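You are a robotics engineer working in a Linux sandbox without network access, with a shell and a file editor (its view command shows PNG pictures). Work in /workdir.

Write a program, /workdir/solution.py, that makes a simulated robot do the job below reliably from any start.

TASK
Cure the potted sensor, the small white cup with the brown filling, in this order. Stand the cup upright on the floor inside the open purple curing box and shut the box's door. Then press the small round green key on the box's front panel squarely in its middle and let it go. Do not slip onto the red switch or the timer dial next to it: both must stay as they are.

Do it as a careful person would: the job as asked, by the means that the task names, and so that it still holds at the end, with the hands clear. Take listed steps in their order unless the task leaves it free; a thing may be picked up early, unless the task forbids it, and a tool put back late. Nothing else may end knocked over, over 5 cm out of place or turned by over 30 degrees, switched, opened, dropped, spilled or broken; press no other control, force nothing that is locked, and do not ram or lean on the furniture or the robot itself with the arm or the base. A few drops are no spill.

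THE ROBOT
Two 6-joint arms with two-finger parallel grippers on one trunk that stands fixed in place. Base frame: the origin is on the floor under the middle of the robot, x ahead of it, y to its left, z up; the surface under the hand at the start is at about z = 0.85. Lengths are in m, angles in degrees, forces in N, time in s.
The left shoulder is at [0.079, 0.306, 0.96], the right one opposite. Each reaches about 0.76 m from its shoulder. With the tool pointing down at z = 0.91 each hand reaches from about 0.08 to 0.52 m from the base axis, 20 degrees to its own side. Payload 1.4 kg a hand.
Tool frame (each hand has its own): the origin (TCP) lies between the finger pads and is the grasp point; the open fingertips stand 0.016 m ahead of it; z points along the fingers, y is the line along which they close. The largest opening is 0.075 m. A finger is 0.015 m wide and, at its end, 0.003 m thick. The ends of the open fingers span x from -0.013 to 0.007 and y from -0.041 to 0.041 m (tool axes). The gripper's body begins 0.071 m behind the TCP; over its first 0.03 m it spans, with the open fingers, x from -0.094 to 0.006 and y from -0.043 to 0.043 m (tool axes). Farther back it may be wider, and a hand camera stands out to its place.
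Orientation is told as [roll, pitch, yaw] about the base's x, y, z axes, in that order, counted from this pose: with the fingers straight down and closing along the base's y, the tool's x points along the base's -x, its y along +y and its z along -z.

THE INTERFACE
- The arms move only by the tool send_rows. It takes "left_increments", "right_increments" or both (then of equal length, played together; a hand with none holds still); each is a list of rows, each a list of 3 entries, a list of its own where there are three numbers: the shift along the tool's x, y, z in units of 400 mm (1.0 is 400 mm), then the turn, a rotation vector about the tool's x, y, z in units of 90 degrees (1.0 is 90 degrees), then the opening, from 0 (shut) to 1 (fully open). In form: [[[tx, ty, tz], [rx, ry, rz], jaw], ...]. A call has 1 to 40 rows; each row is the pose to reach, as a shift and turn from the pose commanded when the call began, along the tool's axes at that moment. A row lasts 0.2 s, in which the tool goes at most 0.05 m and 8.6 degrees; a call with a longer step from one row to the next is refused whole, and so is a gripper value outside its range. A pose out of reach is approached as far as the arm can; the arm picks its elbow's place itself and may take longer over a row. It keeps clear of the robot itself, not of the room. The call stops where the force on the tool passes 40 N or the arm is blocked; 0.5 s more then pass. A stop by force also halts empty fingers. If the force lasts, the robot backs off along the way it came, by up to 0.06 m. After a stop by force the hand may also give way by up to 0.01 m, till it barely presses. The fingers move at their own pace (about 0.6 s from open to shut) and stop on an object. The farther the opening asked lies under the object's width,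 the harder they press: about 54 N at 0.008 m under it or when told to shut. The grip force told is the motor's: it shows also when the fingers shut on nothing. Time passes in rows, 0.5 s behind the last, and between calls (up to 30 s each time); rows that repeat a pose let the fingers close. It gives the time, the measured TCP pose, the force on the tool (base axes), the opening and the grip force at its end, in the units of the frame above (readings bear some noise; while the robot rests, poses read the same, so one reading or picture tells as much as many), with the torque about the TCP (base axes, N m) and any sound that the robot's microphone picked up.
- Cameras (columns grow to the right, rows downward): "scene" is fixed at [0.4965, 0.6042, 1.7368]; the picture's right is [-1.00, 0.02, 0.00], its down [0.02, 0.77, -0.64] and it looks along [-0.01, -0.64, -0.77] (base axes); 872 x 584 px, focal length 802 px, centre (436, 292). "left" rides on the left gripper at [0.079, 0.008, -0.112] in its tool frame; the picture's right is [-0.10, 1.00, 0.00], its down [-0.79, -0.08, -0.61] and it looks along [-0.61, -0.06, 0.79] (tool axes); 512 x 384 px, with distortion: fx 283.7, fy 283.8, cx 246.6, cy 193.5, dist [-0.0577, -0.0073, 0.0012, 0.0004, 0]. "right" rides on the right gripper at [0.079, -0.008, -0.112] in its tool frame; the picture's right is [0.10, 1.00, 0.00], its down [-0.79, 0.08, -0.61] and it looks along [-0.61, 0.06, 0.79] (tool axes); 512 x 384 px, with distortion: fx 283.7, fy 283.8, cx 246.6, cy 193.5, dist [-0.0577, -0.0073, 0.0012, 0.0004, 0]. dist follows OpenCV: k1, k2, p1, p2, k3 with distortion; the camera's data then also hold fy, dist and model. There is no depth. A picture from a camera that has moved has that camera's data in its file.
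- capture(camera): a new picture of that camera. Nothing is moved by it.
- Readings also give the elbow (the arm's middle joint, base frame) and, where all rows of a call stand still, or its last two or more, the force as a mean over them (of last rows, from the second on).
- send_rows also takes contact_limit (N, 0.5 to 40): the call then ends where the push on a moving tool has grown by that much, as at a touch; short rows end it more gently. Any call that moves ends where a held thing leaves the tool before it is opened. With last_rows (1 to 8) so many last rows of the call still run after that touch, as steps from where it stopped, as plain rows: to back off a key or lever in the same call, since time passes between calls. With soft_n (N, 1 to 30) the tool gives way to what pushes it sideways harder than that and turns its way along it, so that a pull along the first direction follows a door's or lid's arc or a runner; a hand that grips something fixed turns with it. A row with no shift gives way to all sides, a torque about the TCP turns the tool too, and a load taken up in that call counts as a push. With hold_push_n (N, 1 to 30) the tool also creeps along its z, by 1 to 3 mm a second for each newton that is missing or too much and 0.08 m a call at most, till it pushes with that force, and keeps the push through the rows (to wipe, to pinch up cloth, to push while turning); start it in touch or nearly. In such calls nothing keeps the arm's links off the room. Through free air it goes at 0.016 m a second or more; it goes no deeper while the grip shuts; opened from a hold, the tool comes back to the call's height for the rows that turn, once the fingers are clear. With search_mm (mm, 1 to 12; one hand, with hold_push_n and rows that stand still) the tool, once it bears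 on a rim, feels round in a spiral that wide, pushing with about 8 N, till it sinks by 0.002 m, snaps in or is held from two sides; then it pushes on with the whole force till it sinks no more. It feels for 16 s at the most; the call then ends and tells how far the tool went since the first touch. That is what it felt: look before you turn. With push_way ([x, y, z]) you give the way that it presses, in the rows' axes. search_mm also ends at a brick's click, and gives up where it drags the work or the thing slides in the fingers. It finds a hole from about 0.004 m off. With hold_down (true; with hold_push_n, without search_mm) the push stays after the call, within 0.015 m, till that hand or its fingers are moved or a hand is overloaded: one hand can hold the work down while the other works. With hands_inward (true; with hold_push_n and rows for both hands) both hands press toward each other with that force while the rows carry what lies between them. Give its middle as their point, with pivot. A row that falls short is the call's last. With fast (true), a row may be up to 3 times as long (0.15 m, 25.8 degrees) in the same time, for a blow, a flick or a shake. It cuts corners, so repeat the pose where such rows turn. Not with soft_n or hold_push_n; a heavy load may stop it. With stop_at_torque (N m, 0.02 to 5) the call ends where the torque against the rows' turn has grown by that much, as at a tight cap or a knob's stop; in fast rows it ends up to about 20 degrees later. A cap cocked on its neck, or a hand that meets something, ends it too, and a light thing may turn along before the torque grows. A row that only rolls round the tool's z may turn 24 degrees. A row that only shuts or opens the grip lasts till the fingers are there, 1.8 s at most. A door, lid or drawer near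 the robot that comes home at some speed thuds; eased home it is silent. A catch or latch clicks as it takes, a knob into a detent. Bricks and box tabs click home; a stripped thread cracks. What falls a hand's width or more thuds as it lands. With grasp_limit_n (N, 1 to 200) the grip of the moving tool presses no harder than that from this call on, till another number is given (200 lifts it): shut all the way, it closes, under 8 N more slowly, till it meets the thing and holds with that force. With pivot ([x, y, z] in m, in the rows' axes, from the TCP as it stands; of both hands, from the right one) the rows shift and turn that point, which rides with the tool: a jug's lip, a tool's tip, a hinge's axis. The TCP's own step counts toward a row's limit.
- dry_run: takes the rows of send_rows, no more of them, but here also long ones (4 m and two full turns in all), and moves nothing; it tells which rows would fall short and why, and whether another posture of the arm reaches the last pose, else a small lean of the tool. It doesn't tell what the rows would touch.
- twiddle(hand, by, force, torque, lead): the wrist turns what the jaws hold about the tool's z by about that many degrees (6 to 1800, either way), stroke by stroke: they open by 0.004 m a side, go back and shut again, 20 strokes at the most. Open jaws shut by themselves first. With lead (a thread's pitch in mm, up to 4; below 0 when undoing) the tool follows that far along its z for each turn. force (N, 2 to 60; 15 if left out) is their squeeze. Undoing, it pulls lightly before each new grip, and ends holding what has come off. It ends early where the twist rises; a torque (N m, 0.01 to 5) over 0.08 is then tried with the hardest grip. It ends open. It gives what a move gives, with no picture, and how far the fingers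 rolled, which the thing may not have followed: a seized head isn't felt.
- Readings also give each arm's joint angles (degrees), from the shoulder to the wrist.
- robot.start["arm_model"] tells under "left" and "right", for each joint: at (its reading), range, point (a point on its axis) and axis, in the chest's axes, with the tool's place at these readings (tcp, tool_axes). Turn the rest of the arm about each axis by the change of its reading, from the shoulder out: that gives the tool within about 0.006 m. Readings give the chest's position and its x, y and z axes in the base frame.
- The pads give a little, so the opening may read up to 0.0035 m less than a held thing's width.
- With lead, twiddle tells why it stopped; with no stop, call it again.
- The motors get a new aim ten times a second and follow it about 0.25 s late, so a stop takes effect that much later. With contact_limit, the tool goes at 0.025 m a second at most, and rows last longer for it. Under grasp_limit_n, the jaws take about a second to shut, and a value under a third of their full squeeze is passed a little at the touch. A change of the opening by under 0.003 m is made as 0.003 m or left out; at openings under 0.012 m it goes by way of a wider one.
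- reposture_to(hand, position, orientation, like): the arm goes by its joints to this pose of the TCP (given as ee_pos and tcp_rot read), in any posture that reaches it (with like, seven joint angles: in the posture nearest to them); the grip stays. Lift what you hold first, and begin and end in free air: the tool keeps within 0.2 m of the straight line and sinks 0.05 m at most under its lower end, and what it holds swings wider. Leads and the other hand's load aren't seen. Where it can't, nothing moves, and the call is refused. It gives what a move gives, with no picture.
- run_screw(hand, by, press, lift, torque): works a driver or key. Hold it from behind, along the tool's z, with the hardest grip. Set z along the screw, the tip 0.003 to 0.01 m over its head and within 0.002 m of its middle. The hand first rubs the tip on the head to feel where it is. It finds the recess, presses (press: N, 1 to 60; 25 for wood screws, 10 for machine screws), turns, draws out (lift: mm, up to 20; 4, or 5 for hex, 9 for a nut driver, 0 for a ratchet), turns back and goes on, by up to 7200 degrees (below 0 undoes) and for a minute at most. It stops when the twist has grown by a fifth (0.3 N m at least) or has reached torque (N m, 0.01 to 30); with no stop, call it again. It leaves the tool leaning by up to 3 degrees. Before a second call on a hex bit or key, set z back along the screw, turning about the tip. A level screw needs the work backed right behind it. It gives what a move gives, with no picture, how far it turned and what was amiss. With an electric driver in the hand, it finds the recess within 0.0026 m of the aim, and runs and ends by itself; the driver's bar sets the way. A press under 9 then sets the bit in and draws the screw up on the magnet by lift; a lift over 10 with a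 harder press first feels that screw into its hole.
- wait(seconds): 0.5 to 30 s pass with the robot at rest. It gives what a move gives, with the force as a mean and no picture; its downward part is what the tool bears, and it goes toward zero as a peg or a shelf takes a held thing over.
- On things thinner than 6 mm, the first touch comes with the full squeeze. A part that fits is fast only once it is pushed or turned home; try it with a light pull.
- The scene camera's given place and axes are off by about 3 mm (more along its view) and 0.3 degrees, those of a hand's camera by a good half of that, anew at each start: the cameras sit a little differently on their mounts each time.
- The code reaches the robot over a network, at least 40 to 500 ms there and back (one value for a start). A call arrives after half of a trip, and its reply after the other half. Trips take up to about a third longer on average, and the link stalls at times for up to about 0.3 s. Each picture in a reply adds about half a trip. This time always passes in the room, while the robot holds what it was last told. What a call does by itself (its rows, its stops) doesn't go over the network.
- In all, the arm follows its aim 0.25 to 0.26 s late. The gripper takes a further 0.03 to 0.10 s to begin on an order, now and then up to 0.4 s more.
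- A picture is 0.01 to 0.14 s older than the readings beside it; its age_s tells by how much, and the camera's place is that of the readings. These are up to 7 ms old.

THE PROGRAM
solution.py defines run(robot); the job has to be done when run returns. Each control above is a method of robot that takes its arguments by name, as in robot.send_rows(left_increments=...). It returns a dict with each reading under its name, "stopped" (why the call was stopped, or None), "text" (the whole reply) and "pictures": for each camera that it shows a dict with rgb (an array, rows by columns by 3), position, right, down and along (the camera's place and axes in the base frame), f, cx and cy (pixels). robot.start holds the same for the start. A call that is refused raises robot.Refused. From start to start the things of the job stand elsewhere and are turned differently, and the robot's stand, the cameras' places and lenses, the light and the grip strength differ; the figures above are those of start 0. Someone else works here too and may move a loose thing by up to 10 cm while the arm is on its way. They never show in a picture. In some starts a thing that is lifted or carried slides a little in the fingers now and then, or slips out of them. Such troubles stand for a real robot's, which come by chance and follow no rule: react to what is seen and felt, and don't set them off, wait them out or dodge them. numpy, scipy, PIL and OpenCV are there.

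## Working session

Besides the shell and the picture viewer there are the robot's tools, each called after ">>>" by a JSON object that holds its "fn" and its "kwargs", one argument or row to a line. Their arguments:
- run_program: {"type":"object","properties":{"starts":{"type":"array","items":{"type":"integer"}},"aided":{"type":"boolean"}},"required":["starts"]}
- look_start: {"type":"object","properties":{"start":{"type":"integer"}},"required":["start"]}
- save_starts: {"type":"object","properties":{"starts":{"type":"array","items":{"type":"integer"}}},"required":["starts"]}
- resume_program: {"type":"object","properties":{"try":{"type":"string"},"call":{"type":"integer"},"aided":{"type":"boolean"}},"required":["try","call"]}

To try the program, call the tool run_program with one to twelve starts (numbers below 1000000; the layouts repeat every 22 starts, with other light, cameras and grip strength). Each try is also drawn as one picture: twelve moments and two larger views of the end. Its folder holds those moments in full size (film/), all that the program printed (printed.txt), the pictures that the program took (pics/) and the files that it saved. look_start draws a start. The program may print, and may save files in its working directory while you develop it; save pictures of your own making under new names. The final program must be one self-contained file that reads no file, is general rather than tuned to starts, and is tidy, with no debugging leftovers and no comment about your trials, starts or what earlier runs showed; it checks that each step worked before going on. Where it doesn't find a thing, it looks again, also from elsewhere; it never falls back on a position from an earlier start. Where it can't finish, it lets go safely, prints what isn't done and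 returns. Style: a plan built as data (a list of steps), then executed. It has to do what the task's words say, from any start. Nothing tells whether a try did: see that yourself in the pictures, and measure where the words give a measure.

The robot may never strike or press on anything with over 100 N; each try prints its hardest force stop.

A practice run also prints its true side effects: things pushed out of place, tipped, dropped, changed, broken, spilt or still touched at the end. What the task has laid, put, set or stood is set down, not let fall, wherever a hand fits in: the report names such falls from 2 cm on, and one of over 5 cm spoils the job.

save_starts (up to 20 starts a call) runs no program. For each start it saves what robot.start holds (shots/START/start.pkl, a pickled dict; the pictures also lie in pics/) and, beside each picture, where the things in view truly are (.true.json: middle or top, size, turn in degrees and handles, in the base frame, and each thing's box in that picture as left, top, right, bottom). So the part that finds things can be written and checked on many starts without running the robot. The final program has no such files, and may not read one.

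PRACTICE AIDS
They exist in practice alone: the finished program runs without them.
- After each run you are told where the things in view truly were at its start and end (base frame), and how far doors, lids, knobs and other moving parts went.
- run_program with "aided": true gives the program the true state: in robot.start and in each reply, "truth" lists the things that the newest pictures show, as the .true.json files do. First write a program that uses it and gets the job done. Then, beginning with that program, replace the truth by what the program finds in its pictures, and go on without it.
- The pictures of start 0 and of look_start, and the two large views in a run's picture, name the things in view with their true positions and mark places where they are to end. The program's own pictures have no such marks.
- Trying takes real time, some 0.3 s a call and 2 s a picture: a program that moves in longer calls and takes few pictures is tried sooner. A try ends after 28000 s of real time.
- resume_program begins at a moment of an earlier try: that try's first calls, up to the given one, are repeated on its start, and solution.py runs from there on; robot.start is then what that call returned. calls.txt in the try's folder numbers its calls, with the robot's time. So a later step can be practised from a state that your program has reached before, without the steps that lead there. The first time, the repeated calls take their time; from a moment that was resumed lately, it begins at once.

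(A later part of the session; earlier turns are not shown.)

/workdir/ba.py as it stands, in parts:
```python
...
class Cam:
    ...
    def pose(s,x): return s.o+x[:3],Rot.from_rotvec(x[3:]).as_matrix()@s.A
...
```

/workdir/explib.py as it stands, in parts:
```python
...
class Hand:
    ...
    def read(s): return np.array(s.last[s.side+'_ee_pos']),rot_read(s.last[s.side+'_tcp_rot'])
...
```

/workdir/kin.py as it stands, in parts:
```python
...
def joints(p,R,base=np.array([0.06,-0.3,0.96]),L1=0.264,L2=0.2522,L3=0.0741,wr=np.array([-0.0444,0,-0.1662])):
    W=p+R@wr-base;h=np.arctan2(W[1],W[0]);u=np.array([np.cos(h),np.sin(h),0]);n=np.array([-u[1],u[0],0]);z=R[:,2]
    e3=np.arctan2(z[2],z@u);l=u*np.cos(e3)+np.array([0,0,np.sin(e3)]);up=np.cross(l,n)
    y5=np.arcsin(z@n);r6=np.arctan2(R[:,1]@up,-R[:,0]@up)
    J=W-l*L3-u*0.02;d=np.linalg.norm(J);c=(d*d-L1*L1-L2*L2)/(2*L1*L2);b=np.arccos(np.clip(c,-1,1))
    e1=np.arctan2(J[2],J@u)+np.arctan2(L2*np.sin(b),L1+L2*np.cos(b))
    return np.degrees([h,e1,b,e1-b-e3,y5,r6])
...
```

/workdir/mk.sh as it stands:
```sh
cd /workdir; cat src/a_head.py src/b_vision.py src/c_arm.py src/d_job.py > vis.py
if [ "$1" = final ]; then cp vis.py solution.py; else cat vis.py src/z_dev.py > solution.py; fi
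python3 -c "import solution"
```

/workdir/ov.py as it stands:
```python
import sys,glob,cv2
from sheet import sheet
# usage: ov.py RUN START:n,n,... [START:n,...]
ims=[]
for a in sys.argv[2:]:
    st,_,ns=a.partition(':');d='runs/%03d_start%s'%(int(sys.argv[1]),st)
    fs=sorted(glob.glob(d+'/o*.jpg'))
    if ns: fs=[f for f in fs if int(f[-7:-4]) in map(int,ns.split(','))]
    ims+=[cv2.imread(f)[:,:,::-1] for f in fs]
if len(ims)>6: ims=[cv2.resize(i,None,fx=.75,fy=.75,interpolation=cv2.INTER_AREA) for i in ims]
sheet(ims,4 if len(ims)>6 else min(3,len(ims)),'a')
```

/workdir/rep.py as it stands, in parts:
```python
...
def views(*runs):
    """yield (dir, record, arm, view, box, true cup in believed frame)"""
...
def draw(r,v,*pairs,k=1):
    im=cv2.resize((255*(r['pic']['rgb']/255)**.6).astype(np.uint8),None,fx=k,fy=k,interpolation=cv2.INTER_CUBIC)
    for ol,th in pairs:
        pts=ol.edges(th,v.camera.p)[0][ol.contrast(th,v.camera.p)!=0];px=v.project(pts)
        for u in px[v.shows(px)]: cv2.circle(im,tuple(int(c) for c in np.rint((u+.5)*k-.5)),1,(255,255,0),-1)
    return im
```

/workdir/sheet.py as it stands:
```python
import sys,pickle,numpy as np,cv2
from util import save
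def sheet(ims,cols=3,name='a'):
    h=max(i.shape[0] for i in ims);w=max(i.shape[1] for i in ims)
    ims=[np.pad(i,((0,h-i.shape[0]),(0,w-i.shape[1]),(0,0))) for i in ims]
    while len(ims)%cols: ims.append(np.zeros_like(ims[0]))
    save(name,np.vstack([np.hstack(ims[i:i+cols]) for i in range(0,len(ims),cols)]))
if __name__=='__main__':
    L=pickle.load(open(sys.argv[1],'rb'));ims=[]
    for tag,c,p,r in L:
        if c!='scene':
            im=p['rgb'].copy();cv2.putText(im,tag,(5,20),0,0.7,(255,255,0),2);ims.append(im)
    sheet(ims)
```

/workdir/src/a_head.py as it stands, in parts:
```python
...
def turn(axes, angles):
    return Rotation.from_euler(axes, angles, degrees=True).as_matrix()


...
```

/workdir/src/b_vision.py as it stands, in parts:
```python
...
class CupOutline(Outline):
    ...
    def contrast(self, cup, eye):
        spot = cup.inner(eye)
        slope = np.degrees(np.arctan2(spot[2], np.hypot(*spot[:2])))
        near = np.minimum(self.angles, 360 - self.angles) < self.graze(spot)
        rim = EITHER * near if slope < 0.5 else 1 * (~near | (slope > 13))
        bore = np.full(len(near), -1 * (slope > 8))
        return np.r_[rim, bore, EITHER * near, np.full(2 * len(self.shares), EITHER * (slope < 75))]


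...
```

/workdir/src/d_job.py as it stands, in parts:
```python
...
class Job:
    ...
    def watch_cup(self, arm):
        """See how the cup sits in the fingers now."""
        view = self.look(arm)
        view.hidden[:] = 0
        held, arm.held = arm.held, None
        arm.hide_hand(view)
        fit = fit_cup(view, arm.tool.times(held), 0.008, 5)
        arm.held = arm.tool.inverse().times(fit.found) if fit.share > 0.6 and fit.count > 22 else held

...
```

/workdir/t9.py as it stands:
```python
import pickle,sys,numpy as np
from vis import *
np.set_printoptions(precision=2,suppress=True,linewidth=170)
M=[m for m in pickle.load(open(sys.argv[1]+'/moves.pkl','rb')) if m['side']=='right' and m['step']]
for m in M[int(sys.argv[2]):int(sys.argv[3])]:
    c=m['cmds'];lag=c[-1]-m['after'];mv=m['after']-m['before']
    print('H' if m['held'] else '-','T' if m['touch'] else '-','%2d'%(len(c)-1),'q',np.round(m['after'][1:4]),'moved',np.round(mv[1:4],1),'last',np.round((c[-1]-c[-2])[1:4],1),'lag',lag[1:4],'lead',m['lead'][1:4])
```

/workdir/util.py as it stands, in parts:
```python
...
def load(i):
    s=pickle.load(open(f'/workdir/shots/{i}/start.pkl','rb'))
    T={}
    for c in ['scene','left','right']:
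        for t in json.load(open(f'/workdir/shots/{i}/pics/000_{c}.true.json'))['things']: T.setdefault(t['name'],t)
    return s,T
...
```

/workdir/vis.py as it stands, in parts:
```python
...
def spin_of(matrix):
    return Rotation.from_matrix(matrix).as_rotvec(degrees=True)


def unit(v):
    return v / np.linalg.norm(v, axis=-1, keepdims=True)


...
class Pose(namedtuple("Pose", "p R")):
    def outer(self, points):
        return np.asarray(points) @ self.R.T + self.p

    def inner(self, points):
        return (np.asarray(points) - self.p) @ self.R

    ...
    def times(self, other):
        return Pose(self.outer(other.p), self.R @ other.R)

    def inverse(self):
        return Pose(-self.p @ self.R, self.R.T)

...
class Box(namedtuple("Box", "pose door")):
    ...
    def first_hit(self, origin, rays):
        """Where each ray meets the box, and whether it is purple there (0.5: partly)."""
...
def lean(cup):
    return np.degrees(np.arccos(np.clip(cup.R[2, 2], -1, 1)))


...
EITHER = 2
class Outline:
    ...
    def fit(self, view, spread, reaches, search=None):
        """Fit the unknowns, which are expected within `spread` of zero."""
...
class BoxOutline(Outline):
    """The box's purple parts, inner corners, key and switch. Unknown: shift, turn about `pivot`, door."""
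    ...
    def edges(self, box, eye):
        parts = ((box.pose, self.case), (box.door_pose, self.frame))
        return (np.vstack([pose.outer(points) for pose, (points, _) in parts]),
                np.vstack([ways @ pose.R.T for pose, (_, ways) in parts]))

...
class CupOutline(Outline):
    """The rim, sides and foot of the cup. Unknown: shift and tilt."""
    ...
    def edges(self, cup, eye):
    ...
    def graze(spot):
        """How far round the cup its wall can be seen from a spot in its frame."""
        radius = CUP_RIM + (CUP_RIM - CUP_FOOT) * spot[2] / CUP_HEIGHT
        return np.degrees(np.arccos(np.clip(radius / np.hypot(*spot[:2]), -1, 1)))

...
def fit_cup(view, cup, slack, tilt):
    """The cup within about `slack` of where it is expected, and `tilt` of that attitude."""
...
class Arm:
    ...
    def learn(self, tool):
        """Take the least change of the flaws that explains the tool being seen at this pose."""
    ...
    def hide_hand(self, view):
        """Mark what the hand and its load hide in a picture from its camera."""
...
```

```bash
cd /workdir; cat > t10.py <<'E'
from rep import *
import vis,sys,os
if not os.path.exists('held.pkl'):
    L=[]
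    for d,r,a,v,box,cup in views(9,10,11):
        if cup is None or not a.held: continue
        ol=BoxOutline(box,a.tool.p);f=ol.fit(v,[.003]*3+[.8]*3+[.7],(6,4,3,2,2),(14,[0],[1]))
        if f.count>50:
            C=box.pose.times(f.found.pose.inverse());v.camera=C.times(v.camera);a.learn(C.times(a.tool))
        v.hidden[:]=0;held=a.held;a.held=None;a.hide_hand(v);v.maps=v.maps[:2].astype(np.float16)
        L.append((d,r['n'],v,tuple(a.tool.times(held)),cup-[0,0,.0225],r['tilt'],tuple(a.tool)))
    pickle.dump(L,open('held.pkl','wb'))
L=pickle.load(open('held.pkl','rb'))
for l in L: l[2].maps=l[2].maps.astype(np.float32)
def mk(rimf):
    def contrast(self,cup,eye):
        spot=cup.inner(eye);slope=np.degrees(np.arctan2(spot[2],np.hypot(*spot[:2])))
        near=np.minimum(self.angles,360-self.angles)<self.graze(spot)
        rim,bore=rimf(slope,near)
        return np.r_[rim,bore,EITHER*near,np.full(2*len(self.shares),EITHER*(slope<75))]
    return contrast
Z=np.zeros(36,int)
V={'now':lambda s,n:(EITHER*n if s<.5 else 1*(~n|(s>13)),Z-(s>8)),
 'farE':lambda s,n:(EITHER*n if s<.5 else (EITHER*~n if s<13 else Z+1),Z-(s>8)),
 'allE':lambda s,n:(EITHER*n if s<2 else (Z+EITHER if s<13 else Z+1),Z-(s>13)),
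 'nearE':lambda s,n:(EITHER*n if s<13 else Z+1,Z-(s>13)),
 'near+':lambda s,n:(EITHER*n if s<2 else (np.where(n,0,EITHER) if s<13 else Z+1),np.where(n,-1,0)*(s>2) if s<13 else Z-1),
 }
for tilt in (5,2.5):
  for name,f in V.items():
    CupOutline.contrast=mk(f);rng=np.random.default_rng(0);R=[]
    for d,n,v,prior,c,tl,tool in L:
        steep=tool[1][2,2]<-.6
        for k in range(2):
            ax=np.eye(3) if steep else prior[1]
            p=Pose(c+ax[:,2]*.0225+rng.normal(size=3)*.003,ax)
            ft=fit_cup(v,p,.008,tilt);e=ft.found.outer([0,0,-.0225])-c
            R.append((steep,ft.share,ft.count,*(e*1e3),lean(ft.found)-tl))
    R=np.array(R)
    for st in (1,0):
        r=R[R[:,0]==st];print(tilt,name,'steep' if st else 'flat ',len(r),'share %.2f %.2f'%tuple(np.percentile(r[:,1],[5,50])),'n %d'%r[:,2].min(),'mean',r[:,3:].mean(0),'sd',r[:,3:].std(0),'max',abs(r[:,3:]).max(0))
E
python3 t10.py
```

```text
5 now steep 90 share 0.62 0.81 n 21 mean [-1.5 -0.1  0.4  1.9] sd [2.7 1.2 2.3 2.8] max [8.3 3.3 6.1 9.8]
5 now flat  84 share 0.77 1.00 n 21 mean [-1.   0.4  0.2 -0.2] sd [2.6 2.6 1.3 0.6] max [13.1 19.1  7.2  2.6]
5 farE steep 90 share 0.85 0.97 n 30 mean [-1.5  0.   0.5  1. ] sd [1.6 1.  0.9 1.1] max [6.1 2.7 3.5 7.5]
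5 farE flat  84 share 0.77 1.00 n 21 mean [-1.   0.4  0.2 -0.2] sd [2.6 2.6 1.3 0.6] max [13.1 19.1  7.2  2.6]
5 allE steep 90 share 0.88 0.96 n 30 mean [-2.3 -0.1  1.   1.1] sd [1.7 1.1 1.2 0.6] max [7.3 3.6 5.2 2.8]
5 allE flat  84 share 0.77 1.00 n 21 mean [-1.   0.4  0.2 -0.2] sd [2.6 2.6 1.3 0.6] max [13.1 19.1  7.2  2.6]
5 nearE steep 90 share 0.91 0.97 n 16 mean [-2.6 -0.1  1.3  0.5] sd [1.1 1.  0.7 0.6] max [5.7 2.9 3.7 2.3]
5 nearE flat  84 share 0.77 1.00 n 21 mean [-1.   0.4  0.2 -0.2] sd [2.6 2.6 1.3 0.6] max [13.1 19.1  7.2  2.6]
5 near+ steep 90 share 0.91 0.98 n 30 mean [-1.7  0.   0.6  0.8] sd [1.5 1.  0.8 0.5] max [6.9 2.7 3.4 2.9]
5 near+ flat  84 share 0.77 1.00 n 21 mean [-1.   0.4  0.2 -0.2] sd [2.6 2.6 1.3 0.6] max [13.1 19.1  7.2  2.6]
2.5 now steep 90 share 0.62 0.82 n 19 mean [ 1.4  0.3 -1.5  2. ] sd [4.7 1.9 3.5 2. ] max [10.7  7.   8.3  5.1]
2.5 now flat  84 share 0.77 1.00 n 23 mean [-1.   0.4  0.2 -0.1] sd [2.6 2.6 1.3 0.7] max [13.2 19.1  7.1  3.2]
2.5 farE steep 90 share 0.81 0.97 n 30 mean [-1.   0.2  0.2  0.7] sd [2.4 1.4 1.5 0.7] max [9.6 6.7 6.6 4.1]
2.5 farE flat  84 share 0.77 1.00 n 23 mean [-1.   0.4  0.2 -0.1] sd [2.6 2.6 1.3 0.7] max [13.2 19.1  7.1  3.2]
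2.5 allE steep 90 share 0.88 0.96 n 32 mean [-2.3  0.   1.   1. ] sd [1.9 1.3 1.3 0.6] max [9.2 6.4 6.5 2.5]
2.5 allE flat  84 share 0.77 1.00 n 23 mean [-1.   0.4  0.2 -0.1] sd [2.6 2.6 1.3 0.7] max [13.2 19.1  7.1  3.2]
2.5 nearE steep 90 share 0.90 0.97 n 27 mean [-2.9 -0.1  1.5  0.2] sd [1.1 1.1 0.6 0.5] max [6.2 2.9 4.  1.6]
2.5 nearE flat  84 share 0.77 1.00 n 23 mean [-1.   0.4  0.2 -0.1] sd [2.6 2.6 1.3 0.7] max [13.2 19.1  7.1  3.2]
2.5 near+ steep 90 share 0.91 0.98 n 39 mean [-1.8 -0.   0.7  0.7] sd [1.1 1.  0.6 0.5] max [5.  2.8 3.2 1.7]
2.5 near+ flat  84 share 0.77 1.00 n 23 mean [-1.   0.4  0.2 -0.1] sd [2.6 2.6 1.3 0.7] max [13.2 19.1  7.1  3.2]
```

```bash
cd /workdir; python3 - <<'E'
p='/workdir/src/b_vision.py'; s=open(p).read()
s=s.replace('''        rim = EITHER * near if slope < 0.5 else 1 * (~near | (slope > 13))
        bore = np.full(len(near), -1 * (slope > 8))
''','''        if slope < 2:
            rim, bore = EITHER * near, 0 * near
        elif slope < 13:
            rim, bore = EITHER * ~near, -1 * near
        else:
            rim, bore = np.ones(len(near)), -np.ones(len(near))
''')
open(p,'w').write(s)
p='/workdir/src/d_job.py'; s=open(p).read()
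s=s.replace("fit_cup(view, arm.tool.times(held), 0.008, 5)","fit_cup(view, arm.tool.times(held), 0.008, 4)").replace("fit.share > 0.6 and fit.count > 22","fit.share > 0.7 and fit.count > 20")
open(p,'w').write(s)
E
sh mk.sh; python3 - <<'E'
from rep import *
L=pickle.load(open('held.pkl','rb'))
for d,n,v,prior,c,tl,tool in L:
    v.maps=v.maps.astype(np.float32)
    ft=fit_cup(v,Pose(*prior),.008,4);e=(ft.found.outer([0,0,-.0225])-c)*1e3
    if abs(e).max()>5 or ft.share<.8: print(d,n,e,ft.share,ft.count,(Pose(*prior).outer([0,0,-.0225])-c)*1e3)
E
grep -E "fit .*  Box" runs/009*/log.txt runs/01[01]*/log.txt | awk '{n=$5; if (n<110) print}' | cut -c6-140 | head -40
```

```text
runs/009_start15 12 [ 0.9  2.4 -3. ] 0.7755102040816326 38 [-0.2  2.1 -2.4]
runs/010_start4 11 [ 0.9  0.1 -3. ] 0.7872340425531915 37 [ 3.6  1.1 -4.1]
runs/011_start16 21 [10.2  4.4 11.3] 0.78125 25 [ 5.4  1.3 11.1]
009_start0/log.txt:  fit 19  Box 0 0.00 shift [-0. -0.  0.] rot [0. 0. 0.] door 89.7 doubt [3.  3.  3.  0.8 0.8 0.8 0.7]
009_start1/log.txt:  fit 13  Box 101 1.00 shift [-0.7  1.2 -0.2] rot [ 0.1  0.1 -0.4] door 90.1 doubt [2.6 1.1 2.2 0.4 0.2 0.2 0.7]
009_start1/log.txt:  fit 14  Box 81 1.00 shift [ 0.1  0.6 -0.4] rot [ 0.1  0.3 -0.1] door 90.1 doubt [2.6 1.7 2.  0.3 0.3 0.3 0.7]
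009_start1/log.txt:  fit 21  Box 0 0.00 shift [ 0. -0.  0.] rot [0. 0. 0.] door 90.1 doubt [3.  3.  3.  0.8 0.8 0.8 0.7]
009_start14/log.txt:  fit 19  Box 14 1.00 shift [-0.2 -0.1  0. ] rot [ 0. -0. -0.] door 90.3 doubt [1.6 2.6 3.  0.7 0.6 0.8 0.7]
009_start15/log.txt:  fit 22  Box 12 1.00 shift [ 2.1  1.1 -0. ] rot [-0.1  0.1  0.1] door 90.1 doubt [1.5 2.7 3.  0.8 0.6 0.8 0.7]
009_start5/log.txt:  fit 17  Box 17 0.77 shift [-0.1  0.1 -0.6] rot [-0.   0.1  0. ] door 89.4 doubt [1.8 2.8 1.1 0.7 0.5 0.7 0.7]
010_start10/log.txt:  fit 10  Box 102 1.00 shift [-0.9  1.2 -0.2] rot [0.  0.3 0.2] door 89.9 doubt [2.5 1.8 2.1 0.3 0.3 0.3 0.7]
010_start10/log.txt:  fit 17  Box 0 0.00 shift [0. 0. 0.] rot [0. 0. 0.] door 89.9 doubt [3.  3.  3.  0.8 0.8 0.8 0.7]
010_start2/log.txt:  fit 21  Box 0 0.00 shift [-0.  0.  0.] rot [0. 0. 0.] door 90.0 doubt [3.  3.  3.  0.8 0.8 0.8 0.7]
010_start3/log.txt:  fit 10  Box 96 0.98 shift [-0.5 -0.7 -1.7] rot [-0.3  0.3 -0. ] door 90.0 doubt [2.2 1.9 1.6 0.3 0.4 0.5 0.7]
010_start3/log.txt:  fit 17  Box 19 0.70 shift [-1.4 -0.1 -3.1] rot [-0.5  0.1  0.2] door 90.0 doubt [1.9 2.8 1.  0.5 0.7 0.7 0.7]
010_start31/log.txt:  fit 14  Box 100 0.97 shift [-1.8  2.2  1.5] rot [-0.1  0.2 -0.1] door 90.1 doubt [2.6 1.1 1.7 0.1 0.4 0.5 0.7]
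010_start31/log.txt:  fit 21  Box 35 0.90 shift [ 0.6  0.1 -2.3] rot [-0.2  0.1  0. ] door 90.3 doubt [2.6 1.8 1.1 0.4 0.6 0.6 0.7]
010_start4/log.txt:  fit 17  Box 0 0.00 shift [0. 0. 0.] rot [0. 0. 0.] door 89.9 doubt [3.  3.  3.  0.8 0.8 0.8 0.7]
011_start11/log.txt:  fit 17  Box 0 0.00 shift [-0. -0.  0.] rot [0. 0. 0.] door 89.1 doubt [3.  3.  3.  0.8 0.8 0.8 0.7]
011_start16/log.txt:  fit 21  Box 0 0.00 shift [-0. -0.  0.] rot [0. 0. 0.] door 89.9 doubt [3.  3.  3.  0.8 0.8 0.8 0.7]
011_start3/log.txt:  fit 10  Box 103 1.00 shift [-0.2 -1.3 -2. ] rot [-0.2  0.3 -0. ] door 90.0 doubt [2.2 1.9 1.6 0.3 0.4 0.5 0.7]
011_start3/log.txt:  fit 17  Box 0 0.00 shift [0. 0. 0.] rot [0. 0. 0.] door 90.0 doubt [3.  3.  3.  0.8 0.8 0.8 0.7]
011_start7/log.txt:  fit 17  Box 19 0.90 shift [ 0.1 -0.4 -1.4] rot [-0.1  0.1 -0.1] door 90.9 doubt [1.7 2.8 1.2 0.6 0.6 0.6 0.7]
```

```bash
cd /workdir; awk '/^load_cup/{p=1} /^shut_door/{p=0} p' runs/011_start16/log.txt | cut -c1-150 | tail -30; python3 ov.py 11 16:19,20,21,22 3:17 11:17
```

```text
  fit 19  Box 230 0.82 shift [ 0.9 -0.4 -2.7] rot [-0.   0.2  0. ] door 90.4 doubt [0.4 0.4 0.3 0.1 0.1 0.2 0.6]
     flaws [ 0.4 -0.9  0.2  2.9 -1.9 -0.3  3.9  6.1  1.2] tool [ -90.6 -160.5   82.4]
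  fit 19  Cup 31 1.00 at [ -93.9 -160.2   90. ] moved [-2.1  0.7  1.5] lean 3.4 doubt [1.6 0.6 0.6 0.9 1.7]
   held [-5.3  0.8 -6.3] lean 3.4
  r - 4 to [ -19.9 -160.8   85.1] err [-1.9 -0.6 -5.2] 0.8 F [-8.2 -4.7 -2.7] o 56.7 bend 68 
  r - 1 to [ -19.9 -160.8   85.1] err [1.5 0.5 3.3] 0.3 F [ 2.2  1.1 -1.7] o 56.7 bend 67 
  r - 1 to [ -19.9 -160.8   85.1] err [-0.  -0.1 -1.7] 0.1 F [ 5.5  3.7 -0.2] o 56.7 bend 68 
watch_cup t=81
     TRUE cup [ -22.  -159.    92.5] tilt 4 door 90.0
  fit 20  Box 242 0.83 shift [-1.8  1.5  0.9] rot [0.  0.  0.8] door 89.7 doubt [0.4 0.4 0.2 0.1 0.1 0.2 0.4]
     flaws [ 0.5 -0.8  0.2  2.9 -1.2 -0.6  3.2  5.2  1.3] tool [ -21.7 -159.4   84.3]
  fit 20  Cup 31 1.00 at [ -25.3 -159.8   91.7] moved [-0.3 -0.7 -0.2] lean 4.4 doubt [1.6 0.6 0.6 0.9 1.8]
   held [-4.9  0.2 -6.6] lean 4.4
  r - 8 to [  72.2 -160.3   85.4] err [-0.9  0.6 -1.8] 0.2 F [-15.1  -6.9  -2.4] o 56.7 bend 23 
watch_cup t=84
     TRUE cup [  64.  -161.    80.5] tilt 1 door 90.0
  fit 21  Box 0 0.00 shift [-0. -0.  0.] rot [0. 0. 0.] door 89.9 doubt [3.  3.  3.  0.8 0.8 0.8 0.7]
  fit 21  Cup 26 0.79 at [  72.7 -156.6   91. ] moved [ 4.9  3.5 -0.1] lean 4.3 doubt [2.  0.8 0.6 1.2 2. ]
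   held [-7.4  2.8 -1.7] lean 4.3
set_down t=84
  r T 4 to [  67.4 -163.8   71.4] err [-0.6  0.1  1.8] 0.3 F [12.   6.8  0.4] o 56.5 bend 32 
let_go t=85
  r - 3 to [  37.6 -168.7   89.1] err [ 0.9 -0.1  6. ] 0.5 F [8.  4.2 0.4] o 74.5 bend 47 
  r - 10 to [ -70.  -168.7   89.1] err [-0.5 -0.4  2.1] 0.4 F [7.7 4.5 0.2] o 74.5 bend 84 
sight_cup t=91
  r - 5 to [ -89.6 -187.7  210. ] err [ 2.  -0.7 -5.9] 0.7 F [-3.6 -2.3 -4.5] o 74.5 bend 22 
     TRUE cup [  64.  -162.    80.5] tilt 0 door 90.0
  fit 22  Box 406 0.80 shift [-3.3  0.7  0. ] rot [-0.3  0.  -0.5] door 91.4 doubt [0.3 0.3 0.3 0.1 0.1 0.1 0.3]
     flaws [ 0.7 -0.7  0.2  3.2 -1.9 -0.2  1.3  6.2  1.3] tool [ -90.9 -187.8  204.1]
  fit 22  Cup 82 0.77 at [  64.  -162.2   80. ] moved [-1.2 -0.1 -0. ] lean 0.4 doubt [2.2 0.6 1.4 0.9 0.9]
```

View /workdir/v/a.png

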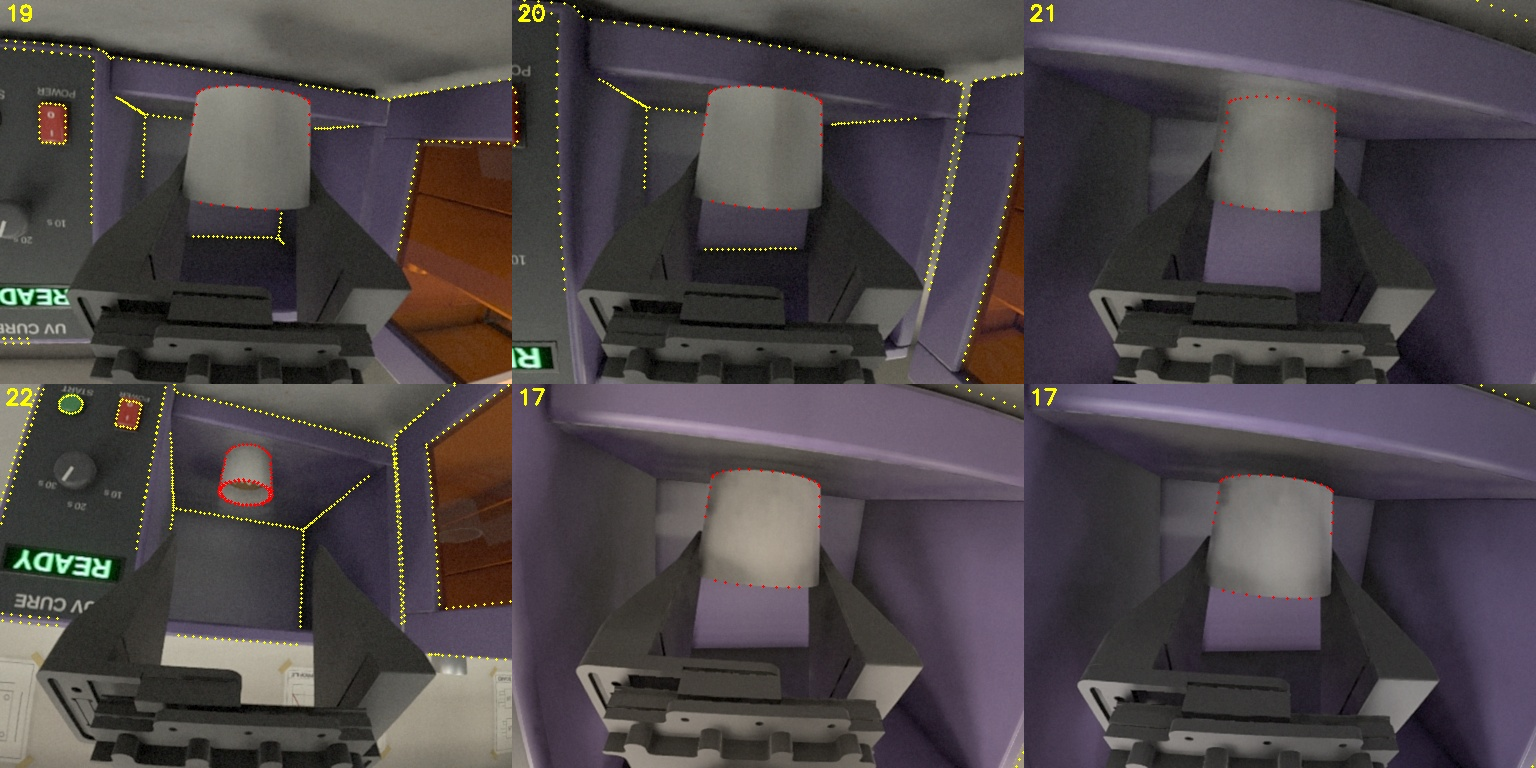

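```bash
cd /workdir; cat > t11.py <<'E'
from rep import *
import vis,sys
def contrast(self, box, eye):
    points, ways = self.edges(box, eye)
    aside = 0.0012 * unit(np.cross(ways, points - eye))
    (depth, purple), (other_depth, other) = (box.first_hit(eye, points - eye + s * aside) for s in (1, -1))
    in_front = np.minimum(depth, other_depth) > 0.96
    facing = box.pose.inner(eye)[0] < -0.1
    inner = EITHER * (box.door > 45) * (box.pose.inner(points)[:, 0] > 0.0)
    return np.choose(self.layers, [np.trunc(purple - other), inner, -1 * facing, -1 * facing]) * in_front
BoxOutline.contrast=contrast
ims=[]
for d,r,a,v,box,cup in views(9,10,11):
    if cup is None or not a.held or box.pose.inner(a.tool.p)[0]<.03: continue
    ol=BoxOutline(box,a.tool.p);f=ol.fit(v,[.004]*3+[1.2]*3+[.7],(6,4,3,2,2),(24,[0],[1]))
    C=box.pose.times(f.found.pose.inverse());est=a.tool.outer(a.held.p)
    print(d[5:],f.count,'%.2f'%f.share,'before',(est-cup)@box.pose.R*1e3,'after',(C.outer(est)-cup)@box.pose.R*1e3,'rot',spin_of(C.R)@box.pose.R,r['tilt'])
    if d[5:] in('011_start16','011_start3','011_start11','009_start0'): ims.append(draw(r,v,(ol,f.found)))
sheet(ims,2,'a')
E
python3 t11.py
```

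```text
009_start0 66 0.80 before [-3.   0.8 -1.1] after [-1.3 -1.5 -2.4] rot [-0.  -0.4  0.8] 3
009_start1 103 0.79 before [-5.3 -2.1 -1.3] after [-7.4 -4.2 -2. ] rot [ 0.4  0.2 -0.1] 8
009_start14 74 0.82 before [-3.3  2.1  0. ] after [-2.  -1.  -2.3] rot [-0.2 -0.5  0.7] 6
009_start15 81 0.84 before [-7.  -1.2  0.5] after [-4.5 -1.6 -1.7] rot [-0.2 -0.5  1.1] 10
009_start5 69 0.88 before [-2.9  0.3 -1.6] after [-4.   0.5 -2.2] rot [ 0.3  0.2 -0.3] 7
010_start10 64 0.71 before [-1.9 -3.1 -0.3] after [-2.8 -3.2 -2.2] rot [ 0.5 -0.1  0.2] 4
010_start2 51 0.65 before [-5.5 -0.1 -0.7] after [-2.2  0.5 -2.3] rot [-0.2  0.8 -0.5] 8
010_start3 90 0.61 before [0.2 2.2 3.1] after [-3.9  5.3  3.8] rot [-0.5  0.8 -1.4] 5
010_start31 78 0.76 before [-4.5 -2.5  2.2] after [-5.3 -0.2  0.2] rot [ 0.4  0.  -0.4] 8
010_start4 84 0.78 before [-1.8 -1.3 -1.6] after [-3.4 -1.9 -0.9] rot [ 0.5  0.1 -0.3] 4
011_start11 67 0.52 before [-1.8  0.2  0.3] after [-3.5 -0.5  0. ] rot [-0.2  0.9  0.4] 7
011_start16 34 0.65 before [ 3.7  0.9 11. ] after [-0.6 -2.4  6.1] rot [-0.5  0.2 -0.1] 1
011_start3 48 0.57 before [-0.7  1.9  2.1] after [-4.3  1.7  3.3] rot [-0.5 -0.3 -1.1] 7
011_start7 112 0.82 before [-3.2  0.7 -1. ] after [-3.7 -2.3 -2.5] rot [ 0.4 -0.2  0.1] 4
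```

View /workdir/v/a.png

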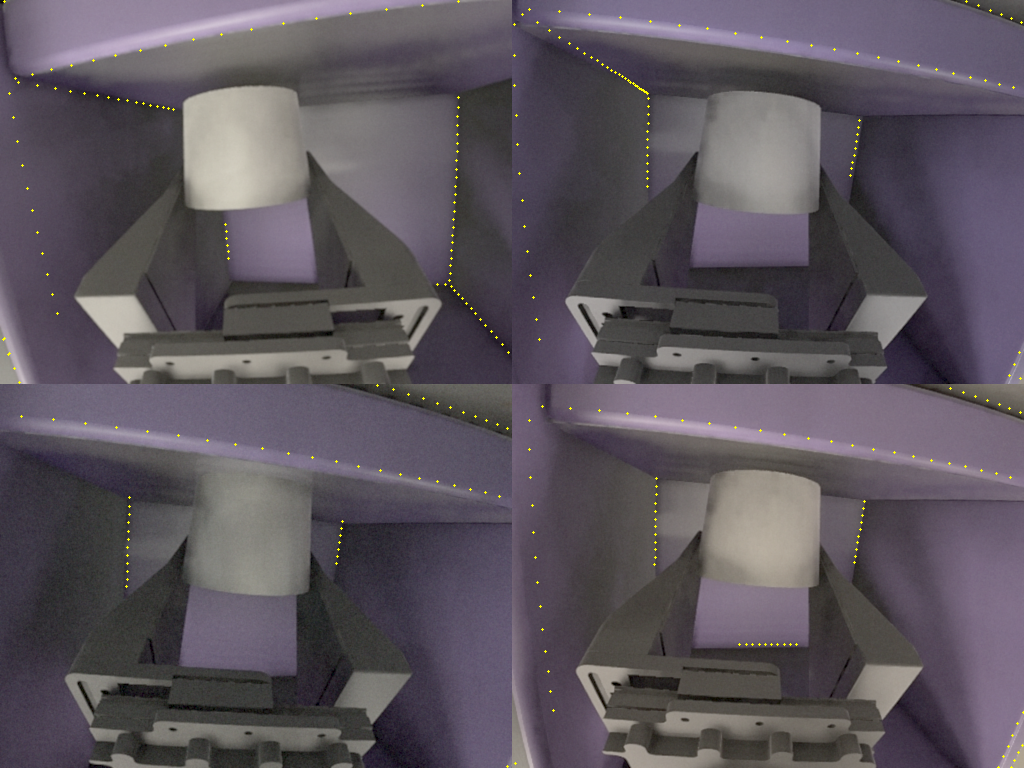

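```bash
cd /workdir; python3 - <<'E'
from rep import *
ims=[]
for d,r,a,v,box,cup in views('runs/011_start16'):
    if r['n'] in (20,21):
        im=r['pic']['rgb'][40:260,150:350].astype(float);im=(255*np.clip(im/np.percentile(im,99),0,1)**.8).astype(np.uint8)
        ims.append(cv2.resize(im,None,fx=3,fy=3,interpolation=cv2.INTER_CUBIC));print(r['n'],r['pic'].get('age_s'),a.joints,r['truth']['potted sensor cup'])
sheet(ims,2,'a')
E
python3 t9.py runs/011_start16 22 40 | grep H
```

```text
20 0.019 [ 32.2  50.8  68.    7.8 -18.4  11. ] {'name': 'potted sensor cup', 'centre': [0.61, -0.009, 0.92], 'size': [0.06, 0.057, 0.045], 'yaw': 88.0, 'tilt': 4, 'foot_top_z': [0.895, 0.945]}
21 0.023 [ 27.4  26.4  23.4  27.4 -15.1   9. ] {'name': 'potted sensor cup', 'centre': [0.696, -0.011, 0.908], 'size': [0.06, 0.057, 0.045], 'yaw': 86.0, 'tilt': 1, 'foot_top_z': [0.885, 0.931]}
H -  6 q [55. 84.  2.] moved [-0.2 -0.  -0. ] last [0. 0. 0.] lag [-0.63  0.58 -0.58] lead [-0.8   0.54 -0.63]
H -  5 q [62. 87.  3.] moved [6.5 2.3 1.7] last [1.3 0.3 0.2] lag [ 1.14  0.42 -0.91] lead [0.67 0.54 0.35]
H -  1 q [62. 86.  3.] moved [ 0.5 -0.3 -0.4] last [ 0.5 -1.2 -1. ] lag [ 1.13 -0.54 -1.51] lead [ 1.14 -0.7  -0.63]
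H -  4 q [51. 68.  8.] moved [-11.7 -18.1   5.3] last [-3.1 -5.2  1.6] lag [-0.6  -0.89 -0.25] lead [-0.8  -0.54 -0.05]
H -  1 q [51. 67.  8.] moved [ 0.2 -1.   0.1] last [ 1.9 -0.3 -1. ] lag [ 1.16 -0.27 -1.34] lead [ 1.13 -0.89 -1.06]
H -  1 q [51. 68.  8.] moved [-0.1  0.8 -0.6] last [0.  1.3 0. ] lag [ 1.29  0.23 -0.76] lead [ 1.16  0.42 -1.06]
H -  8 q [26. 23. 27.] moved [-24.5 -44.6  19.6] last [-4.8 -9.3  4.4] lag [-0.63 -0.66  0.17] lead [-0.6  -0.27 -0.05]
H T  4 q [29. 32. 22.] moved [ 3.   8.1 -5.3] last [ 0.6  1.8 -1.3] lag [ 1.04  0.21 -1.03] lead [ 1.29  0.23 -0.76]
```

View /workdir/v/a.png

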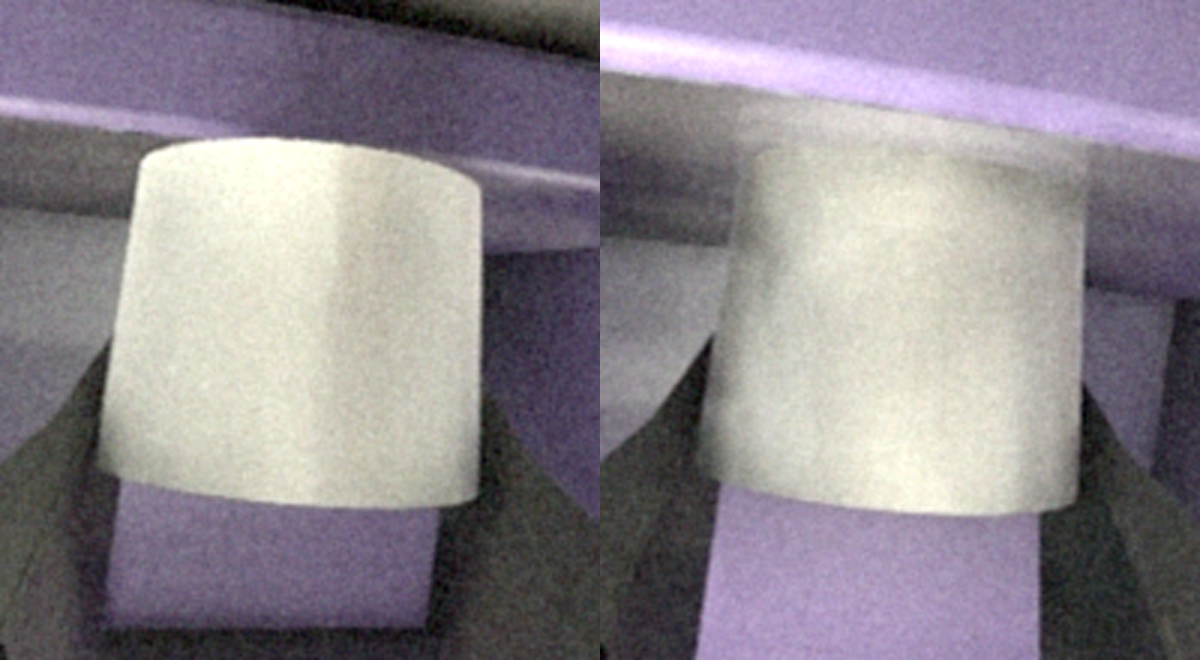

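```bash
cd /workdir; cat > t12.py <<'E'
from rep import *
import sys
for d,r,a,v,box,cup in views(*[int(x) if x.isdigit() else x for x in sys.argv[1:]]):
    if r['side']!='right' or box.door<80: continue
    ol=BoxOutline(box,a.tool.p);f=ol.fit(v,[.012]*3+[4]*3+[2],(8,5,3,2,2),(55,[-5,0,5],[.94,1,1.06]))
    if f.count<80: print(r['n'],'none');continue
    C=box.pose.times(f.found.pose.inverse());t=C.times(a.tool);H=turn('z',a.joints[0])
    print(r['n'],'H' if a.held else '-',np.round(a.joints),'true-read',(t.p-a.read.p)@H*1e3,spin_of(t.R@a.read.R.T)@H)
E
python3 t12.py runs/011_start16; for d in runs/009_* runs/010_* runs/011_*; do echo $d $(awk '/^load_cup/{p=1} p&&/ to \[/{l=$0} p&&/^set_down/{print l; exit}' $d/log.txt | cut -c1-75); done | cut -c6-
```

```text
6 - [30. 76. 86. 32. -0. -0.] true-read [ -6.    1.7 -12. ] [-1.7  3.5 -1. ]
7 - [30. 76. 86. 32. -0. -0.] true-read [ -5.9   1.6 -12. ] [-1.7  3.6 -1. ]
8 - [  2.  70.  67.  60.   9. -12.] true-read [-8.8  4.3 -7.3] [-1.2  3.5 -0.2]
9 - [ 3. 73. 86. 30. 11. -9.] true-read [ -7.7   2.9 -11.7] [-1.   3.7 -0.7]
11 - [  3.  71.  69.  59.   8. -12.] true-read [-8.7  2.8 -8. ] [-1.1  3.4 -0.4]
12 - [-1. 72. 69. 59.  1. -1.] true-read [-10.5   7.2  -6.6] [-1.1  3.6 -0.2]
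13 - [-1. 74. 87. 29.  2. -0.] true-read [ -8.7   7.  -11.2] [-1.   3.7 -0.5]
14 H [-1. 64. 83. 22.  2. -1.] true-read [ -7.1   5.4 -12.3] [-1.   4.  -0.3]
15 H [ 4. 72. 94. 19. -2.  3.] true-read [ -7.8   5.4 -12. ] [-1.   3.7 -0.8]
16 H [33. 54. 68. 29. -9. 10.] true-read [ -5.6   1.3 -11.6] [-1.4  4.  -0.5]
17 - [ 36.  58.  48.  68. -11.  24.] true-read [-6.   3.5 -8.5] [-2.2  3.5 -0.8]
18 - [ 36.  61.  67.  38. -16.  20.] true-read [ -4.9   1.9 -11.3] [-1.6  3.9 -0.7]
19 H [ 37.  62.  86.   3. -23.  14.] true-read [ -3.    1.6 -16.6] [-1.1  4.1 -1. ]
20 H [ 32.  51.  68.   8. -18.  11.] true-read [ -2.9   4.1 -17.5] [-1.1  4.  -0.2]
21 none
22 - [ 31.  49.  22.  73. -13.  18.] true-read [ -6.5   6.5 -13. ] [-1.6  4.2 -0.4]
009_start0 l - 8 to [ 73.1 -180. 85.9] err [-1. 0. -1.3] 0.5 F [-14. 6.4
009_start1 r - 1 to [ 60.5 -170.3 91.9] err [0.5 0.8 3.8] 0.3 F [-14.3 -8.4 -1.
009_start14 l - 8 to [ 69.8 -180. 87.9] err [-1. 0.5 -0.2] 0.3 F [-8.1 4.7 -0.
009_start15 l - 1 to [ 70.1 -178. 92.5] err [ 0.2 -1.6 0. ] 0.2 F [-0.5 1. 1.
009_start3
009_start5 r - 8 to [ 67.6 -150.1 89.4] err [-0.9 -1.5 -1.7] 0.4 F [-12.3 -8.2
010_start10 r - 7 to [ 61.6 -170.7 83.1] err [-0.4 0.4 -1.7] 0.5 F [-13.3 -7.1
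010_start2 r - 1 to [ 61.2 -170.7 91. ] err [ 0.4 -0.1 -2.7] 0.4 F [-16.3 -7.9
010_start3 r - 1 to [ 50.8 -169.9 89. ] err [-0.6 -1.3 -2.1] 0.4 F [ 3.6 2.5 -1.
010_start31 r - 1 to [ 63.6 -151.1 89.8] err [ 0.9 -0.1 0.1] 0.2 F [-11.6 1.5
010_start4 r - 8 to [ 65.9 -160.4 83.9] err [-0.7 -1.8 -0.2] 0.3 F [-12.5 -5.9
010_start7
011_start11 r - 8 to [ 61.6 -170.1 86.6] err [-1.1 2.2 0.9] 0.3 F [-5.7 -3.4 -0.
011_start16 r - 8 to [ 72.2 -160.3 85.4] err [-0.9 0.6 -1.8] 0.2 F [-15.1 -6.9
011_start3 r - 1 to [ 56.7 -170.1 86.9] err [ 0.1 0.1 -1.7] 0.2 F [-0.1 0.5 -0.
011_start7 r - 1 to [ 63. -161.7 85.3] err [-0.3 0. 0.3] 0.3 F [-14.7 -7.3
```

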